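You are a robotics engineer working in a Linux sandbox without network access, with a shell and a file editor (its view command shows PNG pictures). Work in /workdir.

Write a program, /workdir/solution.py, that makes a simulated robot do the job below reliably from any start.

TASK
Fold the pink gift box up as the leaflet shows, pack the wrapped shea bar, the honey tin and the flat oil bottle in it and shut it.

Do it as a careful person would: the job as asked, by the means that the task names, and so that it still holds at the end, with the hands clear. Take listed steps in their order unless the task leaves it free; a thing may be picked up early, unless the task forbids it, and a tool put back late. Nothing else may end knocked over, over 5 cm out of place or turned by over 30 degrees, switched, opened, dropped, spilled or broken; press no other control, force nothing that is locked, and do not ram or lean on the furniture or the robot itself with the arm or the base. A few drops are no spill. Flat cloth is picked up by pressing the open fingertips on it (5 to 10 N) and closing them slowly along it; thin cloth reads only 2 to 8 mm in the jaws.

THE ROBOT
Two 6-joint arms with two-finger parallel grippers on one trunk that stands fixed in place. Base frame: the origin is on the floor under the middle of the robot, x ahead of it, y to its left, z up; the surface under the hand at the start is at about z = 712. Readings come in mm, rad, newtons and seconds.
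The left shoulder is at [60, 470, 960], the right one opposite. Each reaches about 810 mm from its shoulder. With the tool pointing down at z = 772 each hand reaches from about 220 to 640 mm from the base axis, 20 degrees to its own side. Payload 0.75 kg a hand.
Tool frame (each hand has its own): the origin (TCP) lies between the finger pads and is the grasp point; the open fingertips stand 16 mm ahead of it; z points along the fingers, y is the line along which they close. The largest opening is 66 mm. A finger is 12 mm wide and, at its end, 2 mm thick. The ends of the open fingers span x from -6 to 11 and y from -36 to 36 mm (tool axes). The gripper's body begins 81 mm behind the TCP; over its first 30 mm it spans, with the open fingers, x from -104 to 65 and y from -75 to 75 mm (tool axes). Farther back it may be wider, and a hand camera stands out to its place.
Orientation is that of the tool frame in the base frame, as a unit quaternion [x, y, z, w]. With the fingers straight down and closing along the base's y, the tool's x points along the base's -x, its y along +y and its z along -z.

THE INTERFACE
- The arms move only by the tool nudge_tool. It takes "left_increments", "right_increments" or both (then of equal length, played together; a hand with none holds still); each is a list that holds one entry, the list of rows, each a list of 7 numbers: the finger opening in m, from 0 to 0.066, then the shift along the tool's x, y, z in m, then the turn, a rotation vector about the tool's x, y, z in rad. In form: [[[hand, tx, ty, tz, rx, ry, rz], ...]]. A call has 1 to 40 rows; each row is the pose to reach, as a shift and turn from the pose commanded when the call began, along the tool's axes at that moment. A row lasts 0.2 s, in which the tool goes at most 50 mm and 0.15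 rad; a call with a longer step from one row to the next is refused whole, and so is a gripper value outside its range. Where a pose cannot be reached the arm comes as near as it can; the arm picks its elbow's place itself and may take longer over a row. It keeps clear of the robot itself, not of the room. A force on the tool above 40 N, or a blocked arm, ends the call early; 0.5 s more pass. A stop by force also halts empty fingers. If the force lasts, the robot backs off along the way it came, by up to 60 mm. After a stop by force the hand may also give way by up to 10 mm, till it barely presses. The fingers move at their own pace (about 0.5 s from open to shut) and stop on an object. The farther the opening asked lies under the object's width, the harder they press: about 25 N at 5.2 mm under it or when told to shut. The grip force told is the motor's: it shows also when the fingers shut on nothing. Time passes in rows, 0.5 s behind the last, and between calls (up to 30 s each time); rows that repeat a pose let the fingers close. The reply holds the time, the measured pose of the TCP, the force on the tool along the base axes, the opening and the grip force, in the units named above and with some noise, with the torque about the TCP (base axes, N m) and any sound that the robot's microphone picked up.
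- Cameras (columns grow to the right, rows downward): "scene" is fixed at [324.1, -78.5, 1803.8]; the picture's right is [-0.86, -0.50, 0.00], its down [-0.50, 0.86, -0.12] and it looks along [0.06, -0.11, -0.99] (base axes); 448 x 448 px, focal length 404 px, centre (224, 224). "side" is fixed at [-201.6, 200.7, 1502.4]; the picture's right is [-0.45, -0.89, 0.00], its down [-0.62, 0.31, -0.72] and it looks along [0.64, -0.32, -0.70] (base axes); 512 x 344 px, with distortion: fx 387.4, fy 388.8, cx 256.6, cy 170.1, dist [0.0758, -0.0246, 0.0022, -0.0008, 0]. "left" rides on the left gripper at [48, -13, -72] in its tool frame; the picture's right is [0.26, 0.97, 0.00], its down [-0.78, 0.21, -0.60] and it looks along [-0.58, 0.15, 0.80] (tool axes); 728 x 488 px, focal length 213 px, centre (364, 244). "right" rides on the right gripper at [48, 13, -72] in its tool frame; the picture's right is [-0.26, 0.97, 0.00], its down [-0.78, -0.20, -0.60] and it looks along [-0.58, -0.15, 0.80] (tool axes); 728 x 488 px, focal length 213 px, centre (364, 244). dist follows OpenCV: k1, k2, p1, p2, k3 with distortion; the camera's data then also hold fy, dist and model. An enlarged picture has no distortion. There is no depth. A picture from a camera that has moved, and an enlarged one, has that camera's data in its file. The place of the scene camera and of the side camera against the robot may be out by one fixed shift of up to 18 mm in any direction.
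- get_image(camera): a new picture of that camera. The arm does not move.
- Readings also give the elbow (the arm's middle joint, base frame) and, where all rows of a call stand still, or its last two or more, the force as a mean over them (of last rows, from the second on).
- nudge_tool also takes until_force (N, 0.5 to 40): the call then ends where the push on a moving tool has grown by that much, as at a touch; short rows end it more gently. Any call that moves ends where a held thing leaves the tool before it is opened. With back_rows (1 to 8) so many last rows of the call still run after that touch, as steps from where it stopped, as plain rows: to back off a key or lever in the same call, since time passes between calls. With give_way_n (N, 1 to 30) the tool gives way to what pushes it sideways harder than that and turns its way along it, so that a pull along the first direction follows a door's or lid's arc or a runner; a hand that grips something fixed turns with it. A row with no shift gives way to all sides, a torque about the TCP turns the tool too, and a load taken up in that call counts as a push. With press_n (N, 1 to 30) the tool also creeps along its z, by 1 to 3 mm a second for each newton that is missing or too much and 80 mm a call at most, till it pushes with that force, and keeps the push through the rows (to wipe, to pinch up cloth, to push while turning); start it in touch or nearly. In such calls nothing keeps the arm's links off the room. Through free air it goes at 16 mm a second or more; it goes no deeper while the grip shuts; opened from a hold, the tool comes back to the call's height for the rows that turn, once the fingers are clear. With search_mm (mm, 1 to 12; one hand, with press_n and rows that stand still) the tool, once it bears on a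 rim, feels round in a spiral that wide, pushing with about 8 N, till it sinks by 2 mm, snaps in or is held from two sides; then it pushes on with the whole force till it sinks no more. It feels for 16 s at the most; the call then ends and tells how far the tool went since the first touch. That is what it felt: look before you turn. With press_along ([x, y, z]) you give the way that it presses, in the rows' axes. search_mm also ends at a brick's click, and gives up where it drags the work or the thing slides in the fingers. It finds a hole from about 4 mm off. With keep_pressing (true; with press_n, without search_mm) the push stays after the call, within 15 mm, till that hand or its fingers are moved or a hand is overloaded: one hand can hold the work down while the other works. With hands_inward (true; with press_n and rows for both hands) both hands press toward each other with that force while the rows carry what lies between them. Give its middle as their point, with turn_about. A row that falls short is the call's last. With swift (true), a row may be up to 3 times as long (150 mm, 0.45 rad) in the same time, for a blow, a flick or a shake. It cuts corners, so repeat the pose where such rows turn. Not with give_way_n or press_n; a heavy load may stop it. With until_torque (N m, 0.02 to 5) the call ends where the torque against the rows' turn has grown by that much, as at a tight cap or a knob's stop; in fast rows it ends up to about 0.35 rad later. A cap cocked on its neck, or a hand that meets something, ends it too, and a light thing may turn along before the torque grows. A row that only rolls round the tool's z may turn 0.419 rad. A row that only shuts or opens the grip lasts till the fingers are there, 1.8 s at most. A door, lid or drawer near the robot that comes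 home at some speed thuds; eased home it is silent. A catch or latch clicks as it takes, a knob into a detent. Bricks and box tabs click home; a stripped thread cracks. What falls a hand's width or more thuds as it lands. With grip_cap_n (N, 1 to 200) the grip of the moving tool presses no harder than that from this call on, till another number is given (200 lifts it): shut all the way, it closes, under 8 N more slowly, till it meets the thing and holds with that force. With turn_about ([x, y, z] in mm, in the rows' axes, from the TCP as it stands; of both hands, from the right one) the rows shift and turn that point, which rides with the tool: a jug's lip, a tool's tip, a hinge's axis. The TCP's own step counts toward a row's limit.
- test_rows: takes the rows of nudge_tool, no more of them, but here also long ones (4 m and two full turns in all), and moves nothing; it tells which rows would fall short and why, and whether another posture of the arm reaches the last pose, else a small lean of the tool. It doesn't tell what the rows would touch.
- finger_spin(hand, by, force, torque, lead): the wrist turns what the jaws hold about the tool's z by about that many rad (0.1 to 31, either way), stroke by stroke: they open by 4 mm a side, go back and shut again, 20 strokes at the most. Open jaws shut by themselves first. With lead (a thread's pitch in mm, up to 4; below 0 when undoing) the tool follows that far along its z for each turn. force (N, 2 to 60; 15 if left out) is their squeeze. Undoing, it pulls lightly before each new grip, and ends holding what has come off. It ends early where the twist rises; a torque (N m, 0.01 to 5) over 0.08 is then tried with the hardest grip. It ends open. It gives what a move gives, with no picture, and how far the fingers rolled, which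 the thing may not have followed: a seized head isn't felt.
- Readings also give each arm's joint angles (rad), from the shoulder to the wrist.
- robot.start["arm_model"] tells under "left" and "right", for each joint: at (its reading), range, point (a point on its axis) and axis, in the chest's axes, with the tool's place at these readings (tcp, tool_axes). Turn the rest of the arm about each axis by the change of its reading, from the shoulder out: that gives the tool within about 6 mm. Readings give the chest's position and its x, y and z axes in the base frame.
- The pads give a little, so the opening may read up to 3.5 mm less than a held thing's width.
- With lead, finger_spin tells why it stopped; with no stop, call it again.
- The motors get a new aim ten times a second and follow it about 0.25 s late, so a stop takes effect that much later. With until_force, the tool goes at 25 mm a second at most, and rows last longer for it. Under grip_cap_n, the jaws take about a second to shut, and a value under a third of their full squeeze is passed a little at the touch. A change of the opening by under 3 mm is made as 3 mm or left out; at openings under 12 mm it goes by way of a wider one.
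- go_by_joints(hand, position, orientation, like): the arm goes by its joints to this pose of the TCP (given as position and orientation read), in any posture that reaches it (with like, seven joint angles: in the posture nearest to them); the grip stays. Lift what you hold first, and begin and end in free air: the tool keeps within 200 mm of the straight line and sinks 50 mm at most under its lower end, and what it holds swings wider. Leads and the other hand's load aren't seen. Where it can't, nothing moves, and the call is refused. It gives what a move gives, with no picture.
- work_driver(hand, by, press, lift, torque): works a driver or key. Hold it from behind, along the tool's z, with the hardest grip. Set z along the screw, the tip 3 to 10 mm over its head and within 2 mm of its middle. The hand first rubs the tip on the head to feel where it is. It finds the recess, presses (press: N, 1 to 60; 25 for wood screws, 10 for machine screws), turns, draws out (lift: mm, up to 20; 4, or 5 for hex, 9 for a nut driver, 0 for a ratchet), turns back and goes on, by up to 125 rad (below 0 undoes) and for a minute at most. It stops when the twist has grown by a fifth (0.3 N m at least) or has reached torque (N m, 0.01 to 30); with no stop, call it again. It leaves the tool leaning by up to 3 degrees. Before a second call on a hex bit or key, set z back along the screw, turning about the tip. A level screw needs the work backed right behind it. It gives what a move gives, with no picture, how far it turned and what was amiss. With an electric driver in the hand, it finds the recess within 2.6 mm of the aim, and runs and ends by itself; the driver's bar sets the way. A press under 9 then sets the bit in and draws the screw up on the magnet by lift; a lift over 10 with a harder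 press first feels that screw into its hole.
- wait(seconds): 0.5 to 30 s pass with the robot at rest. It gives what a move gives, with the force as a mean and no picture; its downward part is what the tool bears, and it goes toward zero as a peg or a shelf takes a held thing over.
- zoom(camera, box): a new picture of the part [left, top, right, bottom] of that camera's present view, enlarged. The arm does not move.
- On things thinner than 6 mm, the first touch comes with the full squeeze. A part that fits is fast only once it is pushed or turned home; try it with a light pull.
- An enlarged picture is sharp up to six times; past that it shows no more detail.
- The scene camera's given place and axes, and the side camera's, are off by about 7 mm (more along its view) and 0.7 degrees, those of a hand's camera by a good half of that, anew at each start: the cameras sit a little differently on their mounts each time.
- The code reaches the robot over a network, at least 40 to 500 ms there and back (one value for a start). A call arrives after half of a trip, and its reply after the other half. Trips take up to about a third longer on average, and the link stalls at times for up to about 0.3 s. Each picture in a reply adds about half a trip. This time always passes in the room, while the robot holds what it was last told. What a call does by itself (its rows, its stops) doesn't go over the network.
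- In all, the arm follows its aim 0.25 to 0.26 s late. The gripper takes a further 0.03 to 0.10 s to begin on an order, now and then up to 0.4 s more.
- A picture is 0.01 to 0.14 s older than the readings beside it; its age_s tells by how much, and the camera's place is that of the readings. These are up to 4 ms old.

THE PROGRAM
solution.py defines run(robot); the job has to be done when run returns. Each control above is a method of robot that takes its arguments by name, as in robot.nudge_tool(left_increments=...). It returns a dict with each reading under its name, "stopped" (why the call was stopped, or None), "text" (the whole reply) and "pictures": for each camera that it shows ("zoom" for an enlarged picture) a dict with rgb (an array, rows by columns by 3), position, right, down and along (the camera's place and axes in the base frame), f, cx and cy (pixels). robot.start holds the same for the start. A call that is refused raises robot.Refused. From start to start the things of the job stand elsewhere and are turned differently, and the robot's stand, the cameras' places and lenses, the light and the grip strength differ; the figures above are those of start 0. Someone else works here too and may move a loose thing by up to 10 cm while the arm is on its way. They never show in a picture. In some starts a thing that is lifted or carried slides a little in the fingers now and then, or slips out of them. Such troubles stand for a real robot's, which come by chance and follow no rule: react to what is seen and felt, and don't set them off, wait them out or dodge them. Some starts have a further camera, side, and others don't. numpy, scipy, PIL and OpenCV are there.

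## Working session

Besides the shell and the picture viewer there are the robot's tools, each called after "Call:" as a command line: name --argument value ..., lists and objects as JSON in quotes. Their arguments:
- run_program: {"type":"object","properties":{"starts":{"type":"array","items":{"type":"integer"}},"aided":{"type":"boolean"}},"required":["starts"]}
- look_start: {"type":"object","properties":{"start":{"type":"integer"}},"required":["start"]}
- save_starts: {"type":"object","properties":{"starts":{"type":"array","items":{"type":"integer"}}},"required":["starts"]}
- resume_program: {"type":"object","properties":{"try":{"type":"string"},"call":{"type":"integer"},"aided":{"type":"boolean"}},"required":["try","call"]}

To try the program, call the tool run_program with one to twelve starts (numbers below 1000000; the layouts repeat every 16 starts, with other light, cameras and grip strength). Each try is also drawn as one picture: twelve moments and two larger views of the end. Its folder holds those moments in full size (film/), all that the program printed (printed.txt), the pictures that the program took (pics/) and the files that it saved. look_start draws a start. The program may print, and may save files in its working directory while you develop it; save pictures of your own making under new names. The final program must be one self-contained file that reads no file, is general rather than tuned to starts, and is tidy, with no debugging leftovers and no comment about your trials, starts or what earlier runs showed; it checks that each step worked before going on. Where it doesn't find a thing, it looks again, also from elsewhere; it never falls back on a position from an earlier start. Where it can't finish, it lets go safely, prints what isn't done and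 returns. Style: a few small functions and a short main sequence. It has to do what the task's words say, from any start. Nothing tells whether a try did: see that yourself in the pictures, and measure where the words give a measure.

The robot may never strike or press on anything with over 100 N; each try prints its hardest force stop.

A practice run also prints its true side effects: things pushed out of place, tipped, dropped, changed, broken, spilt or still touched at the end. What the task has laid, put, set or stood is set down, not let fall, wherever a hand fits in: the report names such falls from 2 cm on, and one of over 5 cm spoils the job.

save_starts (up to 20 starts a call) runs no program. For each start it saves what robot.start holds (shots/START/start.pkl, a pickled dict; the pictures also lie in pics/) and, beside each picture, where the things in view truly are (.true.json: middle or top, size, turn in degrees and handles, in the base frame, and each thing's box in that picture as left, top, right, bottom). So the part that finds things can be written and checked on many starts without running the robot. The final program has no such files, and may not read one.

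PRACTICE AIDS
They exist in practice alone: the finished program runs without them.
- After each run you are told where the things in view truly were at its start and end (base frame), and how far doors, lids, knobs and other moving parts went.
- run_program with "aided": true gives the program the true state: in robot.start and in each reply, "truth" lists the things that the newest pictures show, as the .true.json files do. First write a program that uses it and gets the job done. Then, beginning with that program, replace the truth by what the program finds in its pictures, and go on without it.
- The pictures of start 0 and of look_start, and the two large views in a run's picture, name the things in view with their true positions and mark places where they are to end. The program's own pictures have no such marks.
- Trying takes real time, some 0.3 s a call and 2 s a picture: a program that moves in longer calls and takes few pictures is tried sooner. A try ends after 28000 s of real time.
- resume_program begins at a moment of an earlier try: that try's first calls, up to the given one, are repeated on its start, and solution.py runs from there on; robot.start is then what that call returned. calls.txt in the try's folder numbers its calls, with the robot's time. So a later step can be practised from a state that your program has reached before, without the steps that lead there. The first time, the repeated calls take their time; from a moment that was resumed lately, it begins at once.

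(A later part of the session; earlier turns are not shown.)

Call:
run_program --starts '[33,36,38,43,47,48,44,41,37,35]' --aided true

```text
start 33: the program ran to its end; ended at 2369 s after 953 calls; force stops 1, the hardest at 40 N; side effects: none; picture: runs/084_start33/film.png
truly, at the start (base frame, mm): pink gift box middle [341.0, -232.0, 713.0], turned -114.0 degrees; wrapped shea bar middle [492.0, -30.0, 722.0], turned 173.0 degrees; pink gift box inside top [342.0, -233.0, 715.0], turned -114.0 degrees; honey tin middle [327.0, 35.0, 722.0], turned -100.0 degrees; flat oil bottle middle [465.0, 92.0, 721.0], turned 133.0 degrees; pink gift box left side middle [386.0, -131.0, 713.0], turned to 0.0 degrees (shut 90.0, open 0.0); pink gift box back wall middle [428.0, -271.0, 713.0], turned to -0.0 degrees (shut 90.0, open 0.0); pink gift box left back ear middle [473.0, -170.0, 713.0], turned to 0.0 degrees (shut 90.0, open 0.0); pink gift box front wall middle [253.0, -193.0, 713.0], turned to -0.0 degrees (shut 90.0, open 0.0); pink gift box left front ear middle [297.0, -92.0, 713.0], turned to -0.0 degrees (shut 90.0, open 0.0); pink gift box wall top middle [228.0, -182.0, 713.0], turned to -0.0 degrees (shut 90.0, open 0.0); pink gift box right side middle [296.0, -333.0, 713.0], turned to 0.0 degrees (shut 90.0, open 0.0); pink gift box inner wall middle [204.0, -171.0, 713.0], turned to 0.0 degrees (shut 90.0, open 0.0); pink gift box right back ear middle [383.0, -372.0, 713.0], turned to 0.0 degrees (shut 90.0, open 0.0); blue dish middle [346.0, 220.0, 719.0], turned 0.0 degrees; pink gift box lid middle [511.0, -308.0, 713.0], turned to 0.0 degrees (shut 90.0, open 0.0)
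truly, at the end (base frame, mm): pink gift box middle [384.0, -12.0, 713.0], turned 180.0 degrees; wrapped shea bar middle [345.0, -33.0, 725.0], turned 89.0 degrees; pink gift box inside top [384.0, -14.0, 715.0], turned 180.0 degrees; honey tin middle [383.0, 19.0, 725.0], turned 23.0 degrees; flat oil bottle middle [423.0, -40.0, 724.0], turned -1.0 degrees; beeswax candle middle [246.0, 335.0, 732.0], turned 0.0 degrees; red candle cup middle [246.0, 415.0, 727.0], turned 0.0 degrees; white bowl middle [406.0, 350.0, 744.0], turned 0.0 degrees; copper spoon middle [246.0, 558.0, 720.0], turned 90.0 degrees; warmer base middle [396.0, 540.0, 722.0], turned -90.0 degrees; blue dish middle [346.0, 220.0, 719.0], turned 0.0 degrees; leaflet middle [486.0, -603.0, 845.0], turned -177.0 degrees; pink gift box right back ear middle [323.0, -80.0, 738.0], turned to 89.4 degrees (shut 90.0, open 0.0); pink gift box back wall middle [383.0, -85.0, 738.0], turned to 87.1 degrees (shut 90.0, open 0.0); pink gift box wall top middle [384.0, 57.0, 762.0], turned to 84.7 degrees (shut 90.0, open 0.0); pink gift box right front ear middle [326.0, 57.0, 738.0], turned to 89.6 degrees (shut 90.0, open 0.0)
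truly, parts that move: pink gift box left side turns from 90 (shut) to 0 (open) degrees: 0 at the start, 0 to 142.7 on the way, 89.1 at the end; pink gift box back wall turns from 90 (shut) to 0 (open) degrees: -0 at the start, -1.1 to 90.5 on the way, 87.1 at the end; pink gift box left back ear turns from 90 (shut) to 0 (open) degrees: 0 at the start, -17.9 to 135.8 on the way, 89.4 at the end; pink gift box front wall turns from 90 (shut) to 0 (open) degrees: -0 at the start, -0.3 to 90.6 on the way, 89.4 at the end; pink gift box left front ear turns from 90 (shut) to 0 (open) degrees: -0 at the start, -17.9 to 134.9 on the way, 89.6 at the end; pink gift box wall top turns from 90 (shut) to 0 (open) degrees: -0 at the start, -1.1 to 87.8 on the way, 84.7 at the end; pink gift box right side turns from 90 (shut) to 0 (open) degrees: 0 at the start, 0 to 146.4 on the way, 89.1 at the end; pink gift box inner wall turns from 90 (shut) to 0 (open) degrees: 0 at the start, 0 to 132.7 on the way, 94.4 at the end

start 36: the program ran to its end; ended at 2118 s after 883 calls; force stops 0; side effects: none; picture: runs/084_start36/film.png
truly, at the start (base frame, mm): pink gift box middle [397.0, -73.0, 713.0], turned -144.0 degrees; wrapped shea bar middle [581.0, 112.0, 722.0], turned -85.0 degrees; pink gift box inside top [398.0, -74.0, 715.0], turned -144.0 degrees; honey tin middle [249.0, 153.0, 722.0], turned -113.0 degrees; flat oil bottle middle [379.0, 171.0, 721.0], turned 109.0 degrees; pink gift box right side middle [308.0, -139.0, 713.0], turned to 0.0 degrees (shut 90.0, open 0.0); pink gift box front wall middle [340.0, 4.0, 713.0], turned to -0.0 degrees (shut 90.0, open 0.0); pink gift box right front ear middle [250.0, -60.0, 713.0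], turned to -0.0 degrees (shut 90.0, open 0.0); pink gift box wall top middle [324.0, 26.0, 713.0], turned to -0.0 degrees (shut 90.0, open 0.0); pink gift box right back ear middle [364.0, -215.0, 713.0], turned to 0.0 degrees (shut 90.0, open 0.0); pink gift box back wall middle [454.0, -150.0, 713.0], turned to -0.0 degrees (shut 90.0, open 0.0); blue dish middle [346.0, 320.0, 719.0], turned 0.0 degrees; pink gift box inner wall middle [308.0, 48.0, 713.0], turned to 0.0 degrees (shut 90.0, open 0.0); pink gift box left side middle [486.0, -7.0, 713.0], turned to 0.0 degrees (shut 90.0, open 0.0); pink gift box left front ear middle [428.0, 71.0, 713.0], turned to -0.0 degrees (shut 90.0, open 0.0); pink gift box left back ear middle [542.0, -84.0, 713.0], turned to 0.0 degrees (shut 90.0, open 0.0)
truly, at the end (base frame, mm): pink gift box middle [370.0, -11.0, 713.0], turned 179.0 degrees; wrapped shea bar middle [329.0, -40.0, 725.0], turned -92.0 degrees; pink gift box inside top [370.0, -12.0, 715.0], turned 179.0 degrees; honey tin middle [368.0, 19.0, 725.0], turned -21.0 degrees; flat oil bottle middle [410.0, -38.0, 724.0], turned -1.0 degrees; beeswax candle middle [246.0, 435.0, 732.0], turned 0.0 degrees; red candle cup middle [246.0, 515.0, 727.0], turned 0.0 degrees; white bowl middle [406.0, 450.0, 744.0], turned 0.0 degrees; blue dish middle [346.0, 320.0, 719.0], turned 0.0 degrees; copper spoon middle [246.0, 658.0, 720.0], turned 90.0 degrees; warmer base middle [396.0, 640.0, 722.0], turned -90.0 degrees; leaflet middle [573.0, -557.0, 845.0], turned -165.0 degrees; pink gift box right back ear middle [308.0, -78.0, 738.0], turned to 89.4 degrees (shut 90.0, open 0.0); pink gift box back wall middle [368.0, -83.0, 738.0], turned to 87.1 degrees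 (shut 90.0, open 0.0); pink gift box wall top middle [371.0, 58.0, 762.0], turned to 86.3 degrees (shut 90.0, open 0.0); pink gift box right front ear middle [314.0, 59.0, 738.0], turned to 89.6 degrees (shut 90.0, open 0.0)
truly, parts that move: pink gift box right side turns from 90 (shut) to 0 (open) degrees: 0 at the start, 0 to 145.2 on the way, 89.1 at the end; pink gift box front wall turns from 90 (shut) to 0 (open) degrees: -0 at the start, -0.2 to 90.5 on the way, 89.4 at the end; pink gift box right front ear turns from 90 (shut) to 0 (open) degrees: -0 at the start, -25 to 134.6 on the way, 89.6 at the end; pink gift box wall top turns from 90 (shut) to 0 (open) degrees: -0 at the start, -0.3 to 89.2 on the way, 86.3 at the end; pink gift box right back ear turns from 90 (shut) to 0 (open) degrees: 0 at the start, -24.9 to 134.7 on the way, 89.4 at the end; pink gift box back wall turns from 90 (shut) to 0 (open) degrees: -0 at the start, -0.5 to 90.5 on the way, 87.1 at the end; pink gift box inner wall turns from 90 (shut) to 0 (open) degrees: 0 at the start, 0 to 125.3 on the way, 92.9 at the end; pink gift box left side turns from 90 (shut) to 0 (open) degrees: 0 at the start, 0 to 140.8 on the way, 89.1 at the end

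start 38: the program ran to its end; ended at 2053 s after 853 calls; force stops 0; side effects: none; picture: runs/084_start38/film.png
truly, at the start (base frame, mm): pink gift box middle [352.0, -36.0, 713.0], turned 141.0 degrees; wrapped shea bar middle [418.0, 197.0, 722.0], turned -70.0 degrees; pink gift box inside top [351.0, -37.0, 715.0], turned 141.0 degrees; honey tin middle [323.0, 207.0, 722.0], turned 21.0 degrees; flat oil bottle middle [604.0, 98.0, 721.0], turned 26.0 degrees; pink gift box back wall middle [292.0, -111.0, 713.0], turned to -0.0 degrees (shut 90.0, open 0.0); pink gift box left back ear middle [379.0, -179.0, 713.0], turned to 0.0 degrees (shut 90.0, open 0.0); pink gift box left side middle [439.0, -105.0, 713.0], turned to -0.0 degrees (shut 90.0, open 0.0); pink gift box lid middle [236.0, -181.0, 713.0], turned to -0.0 degrees (shut 90.0, open 0.0); pink gift box right back ear middle [207.0, -41.0, 713.0], turned to 0.0 degrees (shut 90.0, open 0.0); pink gift box right side middle [266.0, 33.0, 713.0], turned to 0.0 degrees (shut 90.0, open 0.0); pink gift box left lid wing middle [312.0, -246.0, 713.0], turned to 0.0 degrees (shut 90.0, open 0.0); pink gift box front wall middle [412.0, 39.0, 713.0], turned to -0.0 degrees (shut 90.0, open 0.0); pink gift box right front ear middle [327.0, 109.0, 713.0], turned to -0.0 degrees (shut 90.0, open 0.0); pink gift box left front ear middle [499.0, -29.0, 713.0], turned to -0.0 degrees (shut 90.0, open 0.0); pink gift box wall top middle [429.0, 60.0, 713.0], turned to -0.0 degrees (shut 90.0, open 0.0)
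truly, at the end (base frame, mm): pink gift box middle [381.0, -10.0, 713.0], turned 178.0 degrees; wrapped shea bar middle [339.0, -38.0, 725.0], turned 90.0 degrees; pink gift box inside top [381.0, -11.0, 715.0], turned 178.0 degrees; honey tin middle [379.0, 18.0, 725.0], turned 70.0 degrees; flat oil bottle middle [423.0, -37.0, 724.0], turned -2.0 degrees; beeswax candle middle [296.0, 435.0, 732.0], turned 0.0 degrees; red candle cup middle [296.0, 515.0, 727.0], turned 0.0 degrees; blue dish middle [396.0, 320.0, 719.0], turned 0.0 degrees; white bowl middle [456.0, 450.0, 744.0], turned 0.0 degrees; leaflet middle [527.0, -548.0, 845.0], turned -164.0 degrees; copper spoon middle [296.0, 658.0, 720.0], turned 90.0 degrees; warmer base middle [446.0, 640.0, 722.0], turned -90.0 degrees; pink gift box right back ear middle [319.0, -76.0, 738.0], turned to 89.6 degrees (shut 90.0, open 0.0); pink gift box back wall middle [379.0, -81.0, 738.0], turned to 89.8 degrees (shut 90.0, open 0.0); pink gift box right front ear middle [326.0, 61.0, 738.0], turned to 89.6 degrees (shut 90.0, open 0.0); pink gift box wall top middle [383.0, 59.0, 762.0], turned to 86.5 degrees (shut 90.0, open 0.0)
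truly, parts that move: pink gift box back wall turns from 90 (shut) to 0 (open) degrees: -0 at the start, -1.6 to 90.6 on the way, 89.8 at the end; pink gift box left back ear turns from 90 (shut) to 0 (open) degrees: 0 at the start, -17.3 to 135.3 on the way, 89.6 at the end; pink gift box left side turns from 90 (shut) to 0 (open) degrees: -0 at the start, -0 to 142.4 on the way, 89.2 at the end; pink gift box lid turns from 90 (shut) to 0 (open) degrees: -0 at the start, -0.8 to 91.3 on the way, 91.3 at the end; pink gift box right back ear turns from 90 (shut) to 0 (open) degrees: 0 at the start, -26.1 to 134.5 on the way, 89.6 at the end; pink gift box right side turns from 90 (shut) to 0 (open) degrees: 0 at the start, 0 to 145.7 on the way, 89.2 at the end; pink gift box left lid wing turns from 90 (shut) to 0 (open) degrees: 0 at the start, 0 to 160 on the way, 88.5 at the end; pink gift box front wall turns from 90 (shut) to 0 (open) degrees: -0 at the start, -0.6 to 90.6 on the way, 89.4 at the end

start 43: the program ran to its end; ended at 2093 s after 885 calls; force stops 1, the hardest at 43 N; side effects: none; picture: runs/084_start43/film.png
truly, at the start (base frame, mm): pink gift box middle [337.0, -211.0, 713.0], turned -33.0 degrees; wrapped shea bar middle [250.0, 22.0, 722.0], turned 174.0 degrees; pink gift box inside top [338.0, -210.0, 715.0], turned -33.0 degrees; honey tin middle [364.0, 112.0, 722.0], turned 56.0 degrees; flat oil bottle middle [506.0, 66.0, 721.0], turned 43.0 degrees; pink gift box back wall middle [389.0, -131.0, 713.0], turned to -0.0 degrees (shut 90.0, open 0.0); pink gift box right side middle [430.0, -271.0, 713.0], turned to 0.0 degrees (shut 90.0, open 0.0); pink gift box right back ear middle [482.0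, -191.0, 713.0], turned to 0.0 degrees (shut 90.0, open 0.0); pink gift box left side middle [244.0, -151.0, 713.0], turned to 0.0 degrees (shut 90.0, open 0.0); pink gift box left back ear middle [296.0, -71.0, 713.0], turned to 0.0 degrees (shut 90.0, open 0.0); pink gift box lid middle [438.0, -55.0, 713.0], turned to 0.0 degrees (shut 90.0, open 0.0); pink gift box front wall middle [285.0, -291.0, 713.0], turned to -0.0 degrees (shut 90.0, open 0.0); pink gift box right lid wing middle [524.0, -107.0, 713.0], turned to 0.0 degrees (shut 90.0, open 0.0); pink gift box wall top middle [270.0, -314.0, 713.0], turned to -0.0 degrees (shut 90.0, open 0.0); pink gift box right front ear middle [377.0, -353.0, 713.0], turned to -0.0 degrees (shut 90.0, open 0.0); pink gift box left lid wing middle [356.0, 2.0, 713.0], turned to 0.0 degrees (shut 90.0, open 0.0)
truly, at the end (base frame, mm): pink gift box middle [384.0, -14.0, 713.0], turned 178.0 degrees; wrapped shea bar middle [341.0, -40.0, 725.0], turned -90.0 degrees; pink gift box inside top [384.0, -16.0, 715.0], turned 178.0 degrees; honey tin middle [380.0, 12.0, 725.0], turned 112.0 degrees; flat oil bottle middle [423.0, -45.0, 724.0], turned -4.0 degrees; beeswax candle middle [246.0, 335.0, 732.0], turned 0.0 degrees; red candle cup middle [246.0, 415.0, 727.0], turned 0.0 degrees; white bowl middle [406.0, 350.0, 744.0], turned 0.0 degrees; warmer base middle [396.0, 540.0, 722.0], turned -90.0 degrees; blue dish middle [346.0, 220.0, 719.0], turned 0.0 degrees; leaflet middle [528.0, -619.0, 845.0], turned 180.0 degrees; pink gift box right back ear middle [322.0, -81.0, 738.0], turned to 89.4 degrees (shut 90.0, open 0.0); pink gift box back wall middle [382.0, -87.0, 738.0], turned to 87.2 degrees (shut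 90.0, open 0.0); pink gift box wall top middle [386.0, 54.0, 762.0], turned to 86.6 degrees (shut 90.0, open 0.0); pink gift box right front ear middle [328.0, 56.0, 738.0], turned to 89.6 degrees (shut 90.0, open 0.0)
truly, parts that move: pink gift box back wall turns from 90 (shut) to 0 (open) degrees: -0 at the start, -1.3 to 90.5 on the way, 87.2 at the end; pink gift box right side turns from 90 (shut) to 0 (open) degrees: 0 at the start, 0 to 145.9 on the way, 89.3 at the end; pink gift box right back ear turns from 90 (shut) to 0 (open) degrees: 0 at the start, -26.4 to 134.5 on the way, 89.4 at the end; pink gift box left side turns from 90 (shut) to 0 (open) degrees: 0 at the start, 0 to 142.7 on the way, 89.2 at the end; pink gift box left back ear turns from 90 (shut) to 0 (open) degrees: 0 at the start, -18.1 to 134.9 on the way, 89.4 at the end; pink gift box lid turns from 90 (shut) to 0 (open) degrees: 0 at the start, -0.8 to 90.7 on the way, 90.7 at the end; pink gift box front wall turns from 90 (shut) to 0 (open) degrees: -0 at the start, -0.3 to 90.5 on the way, 89.4 at the end; pink gift box right lid wing turns from 90 (shut) to 0 (open) degrees: 0 at the start, 0 to 161.4 on the way, 88.5 at the end

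start 47: the program ran to its end; ended at 2112 s after 871 calls; force stops 0; side effects: none; picture: runs/084_start47/film.png
truly, at the start (base frame, mm): pink gift box middle [432.0, -93.0, 713.0], turned 178.0 degrees; wrapped shea bar middle [586.0, 116.0, 722.0], turned -154.0 degrees; pink gift box inside top [432.0, -94.0, 715.0], turned 178.0 degrees; honey tin middle [274.0, 125.0, 722.0], turned -2.0 degrees; flat oil bottle middle [470.0, 131.0, 721.0], turned 162.0 degrees; pink gift box back wall middle [428.0, -188.0, 713.0], turned to -0.0 degrees (shut 90.0, open 0.0); pink gift box right back ear middle [317.0, -183.0, 713.0], turned to 0.0 degrees (shut 90.0, open 0.0); pink gift box right side middle [321.0, -88.0, 713.0], turned to 0.0 degrees (shut 90.0, open 0.0); pink gift box lid middle [424.0, -279.0, 713.0], turned to -0.0 degrees (shut 90.0, open 0.0); pink gift box right lid wing middle [324.0, -278.0, 713.0], turned to 0.0 degrees (shut 90.0, open 0.0); pink gift box right front ear middle [325.0, 9.0, 713.0], turned to -0.0 degrees (shut 90.0, open 0.0); pink gift box inner wall middle [438.0, 57.0, 713.0], turned to 0.0 degrees (shut 90.0, open 0.0); blue dish middle [396.0, 270.0, 719.0], turned 0.0 degrees; pink gift box wall top middle [437.0, 30.0, 713.0], turned to -0.0 degrees (shut 90.0, open 0.0); pink gift box left back ear middle [538.0, -192.0, 713.0], turned to 0.0 degrees (shut 90.0, open 0.0); pink gift box front wall middle [436.0, 3.0, 713.0], turned to -0.0 degrees (shut 90.0, open 0.0)
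truly, at the end (base frame, mm): pink gift box middle [377.0, -17.0, 713.0], turned 180.0 degrees; wrapped shea bar middle [339.0, -40.0, 725.0], turned 91.0 degrees; pink gift box inside top [377.0, -18.0, 715.0], turned 180.0 degrees; honey tin middle [373.0, 13.0, 725.0], turned 90.0 degrees; flat oil bottle middle [418.0, -41.0, 724.0], turned 180.0 degrees; beeswax candle middle [296.0, 385.0, 732.0], turned 0.0 degrees; red candle cup middle [296.0, 465.0, 727.0], turned 0.0 degrees; white bowl middle [456.0, 400.0, 744.0], turned 0.0 degrees; blue dish middle [396.0, 270.0, 719.0], turned 0.0 degrees; copper spoon middle [296.0, 608.0, 720.0], turned 90.0 degrees; warmer base middle [446.0, 590.0, 722.0], turned -90.0 degrees; leaflet middle [553.0, -608.0, 845.0], turned -171.0 degrees; pink gift box right back ear middle [317.0, -85.0, 738.0], turned to 89.4 degrees (shut 90.0, open 0.0); pink gift box back wall middle [377.0, -89.0, 738.0], turned to 87.2 degrees (shut 90.0, open 0.0); pink gift box wall top middle [377.0, 52.0, 762.0], turned to 85.0 degrees (shut 90.0, open 0.0); pink gift box right front ear middle [320.0, 52.0, 738.0], turned to 89.6 degrees (shut 90.0, open 0.0)
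truly, parts that move: pink gift box back wall turns from 90 (shut) to 0 (open) degrees: -0 at the start, -1 to 90.6 on the way, 87.2 at the end; pink gift box right back ear turns from 90 (shut) to 0 (open) degrees: 0 at the start, -27.3 to 134.4 on the way, 89.4 at the end; pink gift box right side turns from 90 (shut) to 0 (open) degrees: 0 at the start, 0 to 146.2 on the way, 89.2 at the end; pink gift box lid turns from 90 (shut) to 0 (open) degrees: -0 at the start, -0.4 to 90.7 on the way, 90.7 at the end; pink gift box right lid wing turns from 90 (shut) to 0 (open) degrees: 0 at the start, 0 to 160.9 on the way, 88.4 at the end; pink gift box right front ear turns from 90 (shut) to 0 (open) degrees: -0 at the start, -27.4 to 134.8 on the way, 89.6 at the end; pink gift box inner wall turns from 90 (shut) to 0 (open) degrees: 0 at the start, 0 to 125.7 on the way, 94.1 at the end; pink gift box wall top turns from 90 (shut) to 0 (open) degrees: -0 at the start, -0.3 to 88.1 on the way, 85 at the end

start 48: the program ran to its end; ended at 2395 s after 931 calls; force stops 2, the hardest at 41 N; side effects: none; picture: runs/084_start48/film.png
truly, at the start (base frame, mm): pink gift box middle [268.0, -178.0, 713.0], turned -177.0 degrees; wrapped shea bar middle [585.0, -80.0, 722.0], turned 46.0 degrees; pink gift box inside top [268.0, -179.0, 715.0], turned -177.0 degrees; honey tin middle [344.0, 89.0, 722.0], turned 95.0 degrees; flat oil bottle middle [454.0, 18.0, 721.0], turned 121.0 degrees; pink gift box left side middle [379.0, -172.0, 713.0], turned to 0.0 degrees (shut 90.0, open 0.0); pink gift box left back ear middle [383.0, -268.0, 713.0], turned to 0.0 degrees (shut 90.0, open 0.0); pink gift box back wall middle [273.0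, -273.0, 713.0], turned to -0.0 degrees (shut 90.0, open 0.0); pink gift box left lid wing middle [377.0, -362.0, 713.0], turned to 0.0 degrees (shut 90.0, open 0.0); pink gift box left front ear middle [374.0, -75.0, 713.0], turned to -0.0 degrees (shut 90.0, open 0.0); pink gift box lid middle [277.0, -364.0, 713.0], turned to -0.0 degrees (shut 90.0, open 0.0); pink gift box front wall middle [264.0, -82.0, 713.0], turned to -0.0 degrees (shut 90.0, open 0.0); pink gift box wall top middle [262.0, -55.0, 713.0], turned to -0.0 degrees (shut 90.0, open 0.0); pink gift box inner wall middle [261.0, -28.0, 713.0], turned to 0.0 degrees (shut 90.0, open 0.0); pink gift box right side middle [157.0, -183.0, 713.0], turned to -0.0 degrees (shut 90.0, open 0.0); pink gift box right back ear middle [162.0, -278.0, 713.0], turned to 0.0 degrees (shut 90.0, open 0.0)
truly, at the end (base frame, mm): pink gift box middle [371.0, -13.0, 713.0], turned 179.0 degrees; wrapped shea bar middle [336.0, -40.0, 725.0], turned -90.0 degrees; pink gift box inside top [371.0, -15.0, 715.0], turned 179.0 degrees; honey tin middle [369.0, 14.0, 725.0], turned -147.0 degrees; flat oil bottle middle [412.0, -39.0, 724.0], turned 179.0 degrees; beeswax candle middle [246.0, 335.0, 732.0], turned 0.0 degrees; red candle cup middle [246.0, 415.0, 727.0], turned 0.0 degrees; white bowl middle [406.0, 350.0, 744.0], turned 0.0 degrees; copper spoon middle [246.0, 558.0, 720.0], turned 90.0 degrees; warmer base middle [396.0, 540.0, 722.0], turned -90.0 degrees; blue dish middle [346.0, 220.0, 719.0], turned 0.0 degrees; leaflet middle [441.0, -645.0, 845.0], turned -164.0 degrees; pink gift box right back ear middle [310.0, -81.0, 738.0], turned to 89.4 degrees (shut 90.0, open 0.0); pink gift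 box back wall middle [370.0, -86.0, 738.0], turned to 87.2 degrees (shut 90.0, open 0.0); pink gift box wall top middle [373.0, 55.0, 762.0], turned to 86.2 degrees (shut 90.0, open 0.0); pink gift box right front ear middle [315.0, 56.0, 738.0], turned to 89.6 degrees (shut 90.0, open 0.0)
truly, parts that move: pink gift box left side turns from 90 (shut) to 0 (open) degrees: 0 at the start, 0 to 144.2 on the way, 89.3 at the end; pink gift box left back ear turns from 90 (shut) to 0 (open) degrees: 0 at the start, -17.6 to 135.3 on the way, 89.4 at the end; pink gift box back wall turns from 90 (shut) to 0 (open) degrees: -0 at the start, -0.9 to 90.5 on the way, 87.2 at the end; pink gift box left lid wing turns from 90 (shut) to 0 (open) degrees: 0 at the start, 0 to 160.7 on the way, 88.3 at the end; pink gift box left front ear turns from 90 (shut) to 0 (open) degrees: -0 at the start, -17.3 to 135.7 on the way, 89.6 at the end; pink gift box lid turns from 90 (shut) to 0 (open) degrees: -0 at the start, -0.3 to 90.9 on the way, 90.9 at the end; pink gift box front wall turns from 90 (shut) to 0 (open) degrees: -0 at the start, -0.6 to 90.6 on the way, 89.4 at the end; pink gift box wall top turns from 90 (shut) to 0 (open) degrees: -0 at the start, -0.3 to 89.4 on the way, 86.2 at the end

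start 44: the program ran to its end; ended at 557 s after 319 calls; force stops 0; side effects: none; picture: runs/084_start44/film.png
truly, at the start (base frame, mm): pink gift box middle [285.0, -49.0, 713.0], turned 142.0 degrees; wrapped shea bar middle [629.0, 103.0, 722.0], turned 57.0 degrees; pink gift box inside top [284.0, -51.0, 715.0], turned 142.0 degrees; honey tin middle [326.0, 203.0, 722.0], turned -168.0 degrees; flat oil bottle middle [518.0, 197.0, 721.0], turned -112.0 degrees; blue dish middle [346.0, 320.0, 719.0], turned 0.0 degrees; white bowl middle [406.0, 450.0, 744.0], turned 0.0 degrees; pink gift box left side middle [372.0, -118.0, 713.0], turned to -0.0 degrees (shut 90.0, open 0.0); pink gift box left back ear middle [313.0, -193.0, 713.0], turned to 0.0 degrees (shut 90.0, open 0.0); pink gift box back wall middle [226.0, -124.0, 713.0], turned to -0.0 degrees (shut 90.0, open 0.0); pink gift box left front ear middle [433.0, -41.0, 713.0], turned to -0.0 degrees (shut 90.0, open 0.0); pink gift box inner wall middle [379.0, 68.0, 713.0], turned to -0.0 degrees (shut 90.0, open 0.0); pink gift box front wall middle [345.0, 26.0, 713.0], turned to -0.0 degrees (shut 90.0, open 0.0); pink gift box left lid wing middle [247.0, -260.0, 713.0], turned to 0.0 degrees (shut 90.0, open 0.0); pink gift box wall top middle [362.0, 47.0, 713.0], turned to -0.0 degrees (shut 90.0, open 0.0); pink gift box lid middle [170.0, -195.0, 713.0], turned to -0.0 degrees (shut 90.0, open 0.0)
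truly, at the end (base frame, mm): pink gift box middle [285.0, -49.0, 713.0], turned 142.0 degrees; wrapped shea bar middle [629.0, 103.0, 722.0], turned 57.0 degrees; pink gift box inside top [284.0, -51.0, 715.0], turned 142.0 degrees; honey tin middle [326.0, 203.0, 722.0], turned -168.0 degrees; flat oil bottle middle [518.0, 197.0, 721.0], turned -112.0 degrees; beeswax candle middle [246.0, 435.0, 732.0], turned 0.0 degrees; red candle cup middle [246.0, 515.0, 727.0], turned 0.0 degrees; white bowl middle [406.0, 450.0, 744.0], turned 0.0 degrees; blue dish middle [346.0, 320.0, 719.0], turned 0.0 degrees; pink gift box left lid wing middle [247.0, -260.0, 713.0], turned to 0.0 degrees (shut 90.0, open 0.0); pink gift box lid flap middle [117.0, -263.0, 713.0], turned to 0.0 degrees (shut 90.0, open 0.0); pink gift box left back ear middle [313.0, -193.0, 713.0], turned to 0.0 degrees (shut 90.0, open 0.0); pink gift box lid middle [170.0, -195.0, 713.0], turned to -0.0 degrees (shut 90.0, open 0.0); leaflet middle [560.0, -543.0, 845.0], turned -164.0 degrees; warmer base middle [396.0, 640.0, 722.0], turned -90.0 degrees; pink gift box back wall middle [226.0, -124.0, 713.0], turned to -0.0 degrees (shut 90.0, open 0.0)
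truly, parts that move: pink gift box left side turns from 90 (shut) to 0 (open) degrees: -0 at the start, -0 to -0 on the way, -0 at the end; pink gift box left back ear turns from 90 (shut) to 0 (open) degrees: 0 at the start, 0 to 0 on the way, 0 at the end; pink gift box back wall turns from 90 (shut) to 0 (open) degrees: -0 at the start, -0 to -0 on the way, -0 at the end; pink gift box left front ear turns from 90 (shut) to 0 (open) degrees: -0 at the start, -0 to -0 on the way, -0 at the end; pink gift box inner wall turns from 90 (shut) to 0 (open) degrees: -0 at the start, -0 to -0 on the way, -0 at the end; pink gift box front wall turns from 90 (shut) to 0 (open) degrees: -0 at the start, -0 to -0 on the way, -0 at the end; pink gift box left lid wing turns from 90 (shut) to 0 (open) degrees: 0 at the start, 0 to 0 on the way, 0 at the end; pink gift box wall top turns from 90 (shut) to 0 (open) degrees: -0 at the start, -0 to -0 on the way, -0 at the end

start 41: the program ran to its end; ended at 2182 s after 877 calls; force stops 0; side effects: none; picture: runs/084_start41/film.png
truly, at the start (base frame, mm): pink gift box middle [328.0, -71.0, 713.0], turned 154.0 degrees; wrapped shea bar middle [330.0, 143.0, 722.0], turned -8.0 degrees; pink gift box inside top [327.0, -72.0, 715.0], turned 154.0 degrees; honey tin middle [547.0, -70.0, 722.0], turned -81.0 degrees; flat oil bottle middle [590.0, 99.0, 721.0], turned -30.0 degrees; pink gift box left side middle [428.0, -119.0, 713.0], turned to 0.0 degrees (shut 90.0, open 0.0); pink gift box left back ear middle [386.0, -205.0, 713.0], turned to 0.0 degrees (shut 90.0, open 0.0); pink gift box back wall middle [286.0, -157.0, 713.0], turned to -0.0 degrees (shut 90.0, open 0.0); pink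 gift box left front ear middle [470.0, -31.0, 713.0], turned to -0.0 degrees (shut 90.0, open 0.0); pink gift box left lid wing middle [336.0, -285.0, 713.0], turned to 0.0 degrees (shut 90.0, open 0.0); blue dish middle [346.0, 220.0, 719.0], turned 0.0 degrees; pink gift box right front ear middle [271.0, 65.0, 713.0], turned to -0.0 degrees (shut 90.0, open 0.0); pink gift box inner wall middle [393.0, 64.0, 713.0], turned to 0.0 degrees (shut 90.0, open 0.0); pink gift box front wall middle [370.0, 15.0, 713.0], turned to -0.0 degrees (shut 90.0, open 0.0); pink gift box wall top middle [382.0, 40.0, 713.0], turned to -0.0 degrees (shut 90.0, open 0.0); pink gift box lid middle [247.0, -239.0, 713.0], turned to 0.0 degrees (shut 90.0, open 0.0)
truly, at the end (base frame, mm): pink gift box middle [380.0, -9.0, 713.0], turned -180.0 degrees; wrapped shea bar middle [337.0, -37.0, 725.0], turned 91.0 degrees; pink gift box inside top [380.0, -10.0, 715.0], turned -180.0 degrees; honey tin middle [376.0, 15.0, 725.0], turned -32.0 degrees; flat oil bottle middle [419.0, -33.0, 724.0], turned 0.0 degrees; beeswax candle middle [246.0, 335.0, 732.0], turned 0.0 degrees; red candle cup middle [246.0, 415.0, 727.0], turned 0.0 degrees; white bowl middle [406.0, 350.0, 744.0], turned 0.0 degrees; copper spoon middle [246.0, 558.0, 720.0], turned 90.0 degrees; warmer base middle [396.0, 540.0, 722.0], turned -90.0 degrees; blue dish middle [346.0, 220.0, 719.0], turned 0.0 degrees; pink gift box right back ear middle [320.0, -77.0, 738.0], turned to 89.4 degrees (shut 90.0, open 0.0); pink gift box back wall middle [380.0, -81.0, 738.0], turned to 87.2 degrees (shut 90.0, open 0.0); leaflet middle [563.0, -649.0, 845.0], turned -166.0 degrees; pink gift box wall top middle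 [379.0, 60.0, 762.0], turned to 87.0 degrees (shut 90.0, open 0.0); pink gift box right front ear middle [322.0, 60.0, 738.0], turned to 89.6 degrees (shut 90.0, open 0.0)
truly, parts that move: pink gift box left side turns from 90 (shut) to 0 (open) degrees: 0 at the start, 0 to 142.1 on the way, 89.2 at the end; pink gift box left back ear turns from 90 (shut) to 0 (open) degrees: 0 at the start, -12.5 to 135.6 on the way, 89.4 at the end; pink gift box back wall turns from 90 (shut) to 0 (open) degrees: -0 at the start, -1.7 to 90.5 on the way, 87.2 at the end; pink gift box left front ear turns from 90 (shut) to 0 (open) degrees: -0 at the start, -12.2 to 154.8 on the way, 89.6 at the end; pink gift box left lid wing turns from 90 (shut) to 0 (open) degrees: 0 at the start, 0 to 157 on the way, 87.6 at the end; pink gift box right front ear turns from 90 (shut) to 0 (open) degrees: -0 at the start, -25.5 to 134.8 on the way, 89.6 at the end; pink gift box inner wall turns from 90 (shut) to 0 (open) degrees: 0 at the start, 0 to 129.4 on the way, 92.2 at the end; pink gift box front wall turns from 90 (shut) to 0 (open) degrees: -0 at the start, -0.8 to 90.6 on the way, 89.4 at the end

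start 37: the program ran to its end; ended at 2220 s after 940 calls; force stops 0; side effects: none; picture: runs/084_start37/film.png
truly, at the start (base frame, mm): pink gift box middle [469.0, -172.0, 713.0], turned -174.0 degrees; wrapped shea bar middle [427.0, 109.0, 722.0], turned 54.0 degrees; pink gift box inside top [469.0, -173.0, 715.0], turned -174.0 degrees; honey tin middle [339.0, 54.0, 722.0], turned -173.0 degrees; flat oil bottle middle [513.0, 140.0, 721.0], turned 146.0 degrees; pink gift box right front ear middle [349.0, -87.0, 713.0], turned to -0.0 degrees (shut 90.0, open 0.0); pink gift box right side middle [359.0, -183.0, 713.0], turned to 0.0 degrees (shut 90.0, open 0.0); pink gift box front wall middle [459.0, -77.0, 713.0], turned to -0.0 degrees (shut 90.0, open 0.0); blue dish middle [346.0, 270.0, 719.0], turned 0.0 degrees; pink gift box wall top middle [456.0, -49.0, 713.0], turned to -0.0 degrees (shut 90.0, open 0.0); pink gift box inner wall middle [453.0, -23.0, 713.0], turned to 0.0 degrees (shut 90.0, open 0.0); pink gift box right back ear middle [369.0, -278.0, 713.0], turned to 0.0 degrees (shut 90.0, open 0.0); pink gift box back wall middle [479.0, -267.0, 713.0], turned to -0.0 degrees (shut 90.0, open 0.0); pink gift box left front ear middle [569.0, -63.0, 713.0], turned to -0.0 degrees (shut 90.0, open 0.0); pink gift box left side middle [579.0, -160.0, 713.0], turned to 0.0 degrees (shut 90.0, open 0.0); beeswax candle middle [246.0, 385.0, 732.0], turned 0.0 degrees
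truly, at the end (base frame, mm): pink gift box middle [385.0, -10.0, 713.0], turned 180.0 degrees; wrapped shea bar middle [342.0, -35.0, 725.0], turned 90.0 degrees; pink gift box inside top [385.0, -12.0, 715.0], turned 180.0 degrees; honey tin middle [383.0, 19.0, 725.0], turned 69.0 degrees; flat oil bottle middle [427.0, -39.0, 724.0], turned 179.0 degrees; beeswax candle middle [246.0, 385.0, 732.0], turned 0.0 degrees; red candle cup middle [246.0, 465.0, 727.0], turned 0.0 degrees; white bowl middle [406.0, 400.0, 744.0], turned 0.0 degrees; blue dish middle [346.0, 270.0, 719.0], turned 0.0 degrees; copper spoon middle [246.0, 608.0, 720.0], turned 90.0 degrees; warmer base middle [396.0, 590.0, 722.0], turned -90.0 degrees; leaflet middle [547.0, -614.0, 845.0], turned -171.0 degrees; pink gift box right back ear middle [324.0, -79.0, 738.0], turned to 89.4 degrees (shut 90.0, open 0.0); pink gift box back wall middle [384.0, -83.0, 738.0], turned to 87.3 degrees (shut 90.0, open 0.0); pink gift box wall top middle [385.0, 58.0, 762.0], turned to 85.5 degrees (shut 90.0, open 0.0); pink gift box right front ear middle [328.0, 58.0, 738.0], turned to 89.6 degrees (shut 90.0, open 0.0)
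truly, parts that move: pink gift box right front ear turns from 90 (shut) to 0 (open) degrees: -0 at the start, -26.6 to 134.3 on the way, 89.6 at the end; pink gift box right side turns from 90 (shut) to 0 (open) degrees: 0 at the start, 0 to 145.8 on the way, 89.3 at the end; pink gift box front wall turns from 90 (shut) to 0 (open) degrees: -0 at the start, -0.1 to 90.6 on the way, 89.4 at the end; pink gift box wall top turns from 90 (shut) to 0 (open) degrees: -0 at the start, -0.3 to 88.7 on the way, 85.5 at the end; pink gift box inner wall turns from 90 (shut) to 0 (open) degrees: 0 at the start, 0 to 136.1 on the way, 93.6 at the end; pink gift box right back ear turns from 90 (shut) to 0 (open) degrees: 0 at the start, -26.5 to 134.8 on the way, 89.4 at the end; pink gift box back wall turns from 90 (shut) to 0 (open) degrees: -0 at the start, -2.4 to 90.5 on the way, 87.3 at the end; pink gift box left front ear turns from 90 (shut) to 0 (open) degrees: -0 at the start, -16.5 to 136.4 on the way, 89.6 at the end

start 35: the program ran to its end; ended at 2194 s after 878 calls; force stops 0; side effects: none; picture: runs/084_start35/film.png
truly, at the start (base frame, mm): pink gift box middle [354.0, -92.0, 713.0], turned 180.0 degrees; wrapped shea bar middle [573.0, 36.0, 722.0], turned 21.0 degrees; pink gift box inside top [354.0, -93.0, 715.0], turned 180.0 degrees; honey tin middle [335.0, 146.0, 722.0], turned -177.0 degrees; flat oil bottle middle [488.0, 104.0, 721.0], turned 157.0 degrees; pink gift box back wall middle [354.0, -187.0, 713.0], turned to -0.0 degrees (shut 90.0, open 0.0); blue dish middle [346.0, 270.0, 719.0], turned 0.0 degrees; pink gift box right back ear middle [243.0, -186.0, 713.0], turned to 0.0 degrees (shut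 90.0, open 0.0); pink gift box right side middle [243.0, -91.0, 713.0], turned to 0.0 degrees (shut 90.0, open 0.0); pink gift box inner wall middle [355.0, 59.0, 713.0], turned to 0.0 degrees (shut 90.0, open 0.0); pink gift box lid middle [353.0, -278.0, 713.0], turned to -0.0 degrees (shut 90.0, open 0.0); pink gift box front wall middle [355.0, 4.0, 713.0], turned to -0.0 degrees (shut 90.0, open 0.0); pink gift box left back ear middle [464.0, -187.0, 713.0], turned to 0.0 degrees (shut 90.0, open 0.0); pink gift box left side middle [465.0, -92.0, 713.0], turned to 0.0 degrees (shut 90.0, open 0.0); pink gift box right lid wing middle [253.0, -280.0, 713.0], turned to 0.0 degrees (shut 90.0, open 0.0); pink gift box wall top middle [355.0, 32.0, 713.0], turned to -0.0 degrees (shut 90.0, open 0.0)
truly, at the end (base frame, mm): pink gift box middle [378.0, -9.0, 713.0], turned -180.0 degrees; wrapped shea bar middle [336.0, -33.0, 725.0], turned -90.0 degrees; pink gift box inside top [378.0, -11.0, 715.0], turned -180.0 degrees; honey tin middle [374.0, 17.0, 725.0], turned -153.0 degrees; flat oil bottle middle [421.0, -37.0, 724.0], turned -180.0 degrees; beeswax candle middle [246.0, 385.0, 732.0], turned 0.0 degrees; red candle cup middle [246.0, 465.0, 727.0], turned 0.0 degrees; white bowl middle [406.0, 400.0, 744.0], turned 0.0 degrees; blue dish middle [346.0, 270.0, 719.0], turned 0.0 degrees; copper spoon middle [246.0, 608.0, 720.0], turned 90.0 degrees; leaflet middle [483.0, -609.0, 845.0], turned -171.0 degrees; warmer base middle [396.0, 590.0, 722.0], turned -90.0 degrees; pink gift box right back ear middle [318.0, -78.0, 738.0], turned to 89.4 degrees (shut 90.0, open 0.0); pink gift box back wall middle [378.0, -82.0, 738.0], turned to 87.1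 degrees (shut 90.0, open 0.0); pink gift box wall top middle [377.0, 59.0, 762.0], turned to 85.0 degrees (shut 90.0, open 0.0); pink gift box right front ear middle [319.0, 59.0, 738.0], turned to 89.6 degrees (shut 90.0, open 0.0)
truly, parts that move: pink gift box back wall turns from 90 (shut) to 0 (open) degrees: -0 at the start, -1 to 90.5 on the way, 87.1 at the end; pink gift box right back ear turns from 90 (shut) to 0 (open) degrees: 0 at the start, -23 to 134.5 on the way, 89.4 at the end; pink gift box right side turns from 90 (shut) to 0 (open) degrees: 0 at the start, 0 to 144.8 on the way, 89.1 at the end; pink gift box inner wall turns from 90 (shut) to 0 (open) degrees: 0 at the start, 0 to 131.2 on the way, 94.1 at the end; pink gift box lid turns from 90 (shut) to 0 (open) degrees: -0 at the start, -0.4 to 89.8 on the way, 89.8 at the end; pink gift box front wall turns from 90 (shut) to 0 (open) degrees: -0 at the start, -0.4 to 90.6 on the way, 89.4 at the end; pink gift box left back ear turns from 90 (shut) to 0 (open) degrees: 0 at the start, -13.1 to 135.3 on the way, 89.4 at the end; pink gift box left side turns from 90 (shut) to 0 (open) degrees: 0 at the start, 0 to 142.3 on the way, 89.1 at the end
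```

```bash
cd /workdir; for s in 33 36 38 43 47 48 41 37 35; do echo "--- $s"; grep -E "Trouble|GAVE|Trace|Error|RAISED|fit [0-9]+ False|stopped" runs/084_start$s/log.txt | cut -c1-170 ; tail -1 runs/084_start$s/log.txt | cut -c40-200; done; echo; head -30 runs/084_start44/log.txt | cut -c1-200
```

```text
--- 33
229 stroke right LS 0 RAISED Stopped('stopped in row 11 (left hand): the force on the tool passed its limit at 40 N (the readings are from after the  (387 -103 714 y179 t
Trouble raising the sides stopped in row 11 (left hand): the force on the tool passed its limit at 40 N (the readings are from
4 -12 713 y180 t0) LS=89 RS=89 LFE=90 RFE=90 LBE=89 RBE=89 FW=89 WT=85 IW=94 BW=87 LID=90 FLAP=89 LW=90 RW=88
--- 36
0 -11 713 y179 t0) LS=89 RS=89 LFE=90 RFE=90 LBE=89 RBE=89 FW=89 WT=86 IW=93 BW=87 LID=90 FLAP=89 LW=89 RW=90
--- 38
1 -10 713 y178 t0) LS=89 RS=89 LFE=90 RFE=90 LBE=90 RBE=90 FW=89 WT=86 IW=93 BW=90 LID=91 FLAP=89 LW=88 RW=89
--- 43
549 stroke right RW 0 RAISED Stopped('stopped in row 1 (right hand): the force on the tool passed its limit at 43 N (the readings are from after the  (389 -13 713 y-180 t
Trouble creasing the lid's wings and flap stopped in row 1 (right hand): the force on the tool passed its limit at 43 N (the readings are from
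4 -14 713 y178 t0) LS=89 RS=89 LFE=90 RFE=90 LBE=89 RBE=89 FW=89 WT=87 IW=92 BW=87 LID=91 FLAP=89 LW=91 RW=88
--- 47
7 -17 713 y180 t0) LS=89 RS=89 LFE=90 RFE=90 LBE=89 RBE=89 FW=89 WT=85 IW=94 BW=87 LID=91 FLAP=89 LW=89 RW=88
--- 48
66 drag right   15 RAISED Stopped('stopped in row 4 (right hand): the force on the tool passed its limit at 41 N (the readings are from after the  (274 -173 713 y-177 t0)
Trouble bringing the blank within reach stopped in row 4 (right hand): the force on the tool passed its limit at 41 N (the readings are from
80 drag right   15 RAISED Stopped('stopped in row 4 (right hand): the force on the tool passed its limit at 40 N (the readings are from after the  (280 -169 713 y-177 t0)
Trouble bringing the blank within reach stopped in row 4 (right hand): the force on the tool passed its limit at 40 N (the readings are from
1 -13 713 y179 t0) LS=89 RS=89 LFE=90 RFE=90 LBE=89 RBE=89 FW=89 WT=86 IW=93 BW=87 LID=91 FLAP=88 LW=88 RW=88
--- 41
0 -9 713 y-180 t0) LS=89 RS=89 LFE=90 RFE=90 LBE=89 RBE=89 FW=89 WT=87 IW=92 BW=87 LID=91 FLAP=88 LW=88 RW=90
--- 37
5 -10 713 y180 t0) LS=89 RS=89 LFE=90 RFE=90 LBE=89 RBE=89 FW=89 WT=86 IW=94 BW=87 LID=92 FLAP=87 LW=90 RW=90
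--- 35
8 -9 713 y-180 t0) LS=89 RS=89 LFE=90 RFE=90 LBE=89 RBE=89 FW=89 WT=85 IW=94 BW=87 LID=90 FLAP=89 LW=90 RW=88

===== 0 calibrate call 0 0s real 0s (285 -49 713 y142 t0)
===== 1 clear_the_way call 40 100s real 43s (285 -49 713 y142 t0)
40 100s find_items   tin s0.81 [326 203 722][-5  0] t0 bottle s0.84 [518 197 721][-6 -2] t0 bar s0.73 [629 103 722][-5 -2] t0
===== 2 fetch_blank call 41 100s real 49s (285 -49 713 y142 t0)
41 106s look right (276 -47 y141) err [-8.3  1.8] -0.7
   TEXT 44 ["right hand out of reach, approached as far as the arm can: row 20 (row 20: the arm would meet the robot's body; short by 10.0 mm and 0.0 rad)"]
   TEXT 45 ["right hand out of reach, approached as far as the arm can: row 1 (row 1: the arm would meet the robot's body; short by 12.0 mm and 0.017 rad)"]
   TEXT 46 ["right hand out of reach, approached as far as the arm can: row 1 (row 1: the arm would meet the robot's body; short by 10.0 mm and 0.017 rad)"]
43 118s drag right   15  w20.0
50 124s look right (280 -49 y142) err [-4.7 -0.6] -0.5
   TEXT 57 ["right hand out of reach, approached as far as the arm can: row 4 (row 4: the arm would meet the robot's body; short by 9.0 mm and 0.0 rad)"]
   TEXT 58 ["right hand out of reach, approached as far as the arm can: row 1 (row 1: the arm would meet the robot's body; short by 12.0 mm and 0.017 rad)"]
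   TEXT 59 ["right hand out of reach, approached as far as the arm can: row 1 (row 1: the arm would meet the robot's body; short by 9.0 mm and 0.017 rad)"]
54 138s drag right   15  w20.0
63 144s look right (283 -51 y141) err [-1.7 -2.4] -0.5
   TEXT 70 ["right hand out of reach, approached as far as the arm can: row 3 (row 3: the arm would meet the robot's body; short by 7.0 mm and 0.0 rad)"]
   TEXT 71 ["right hand out of reach, approached as far as the arm can: row 1 (row 1: the arm would meet the robot's body; short by 12.0 mm and 0.017 rad)"]
   TEXT 72 ["right hand out of reach, approached as far as the arm can: row 1 (row 1: the arm would meet the robot's body; short by 9.0 mm and 0.017 rad)"]
67 158s drag right   15  w20.0
76 164s look right (286 -53 y141) err [ 1.3 -4.3] -0.5
   TEXT 83 ["right hand out of reach, approached as far as the arm can: row 3 (row 3: the arm would meet the robot's body; short by 7.0 mm and 0.0 rad)"]
   TEXT 84 ["right hand out of reach, approached as far as the arm can: row 1 (row 1: the arm would meet the robot's body; short by 12.0 mm and 0.017 rad)"]
   TEXT 85 ["right hand out of reach, approached as far as the arm can: row 1 (row 1: the arm would meet the robot's body; short by 10.0 mm and 0.017 rad)"]
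80 179s drag right   15  w20.0
89 185s look right (288 -54 y141) err [ 3.5 -5.8] -0.5
   TEXT 96 ["right hand out of reach, approached as far as the arm can: row 3 (row 3: the arm would meet the robot's body; short by 9.0 mm and 0.0 rad)"]
   TEXT 97 ["right hand out of reach, approached as far as the arm can: row 1 (row 1: the arm would meet the robot's body; short by 12.0 mm and 0.017 rad)"]
   TEXT 98 ["right hand out of reach, approached as far as the arm can: row 1 (row 1: the arm would meet the robot's body; short by 9.0 mm and 0.017 rad)"]
93 199s drag right   15  w20.0
Trouble bringing the blank within reach neither side of the blank is within reach
```

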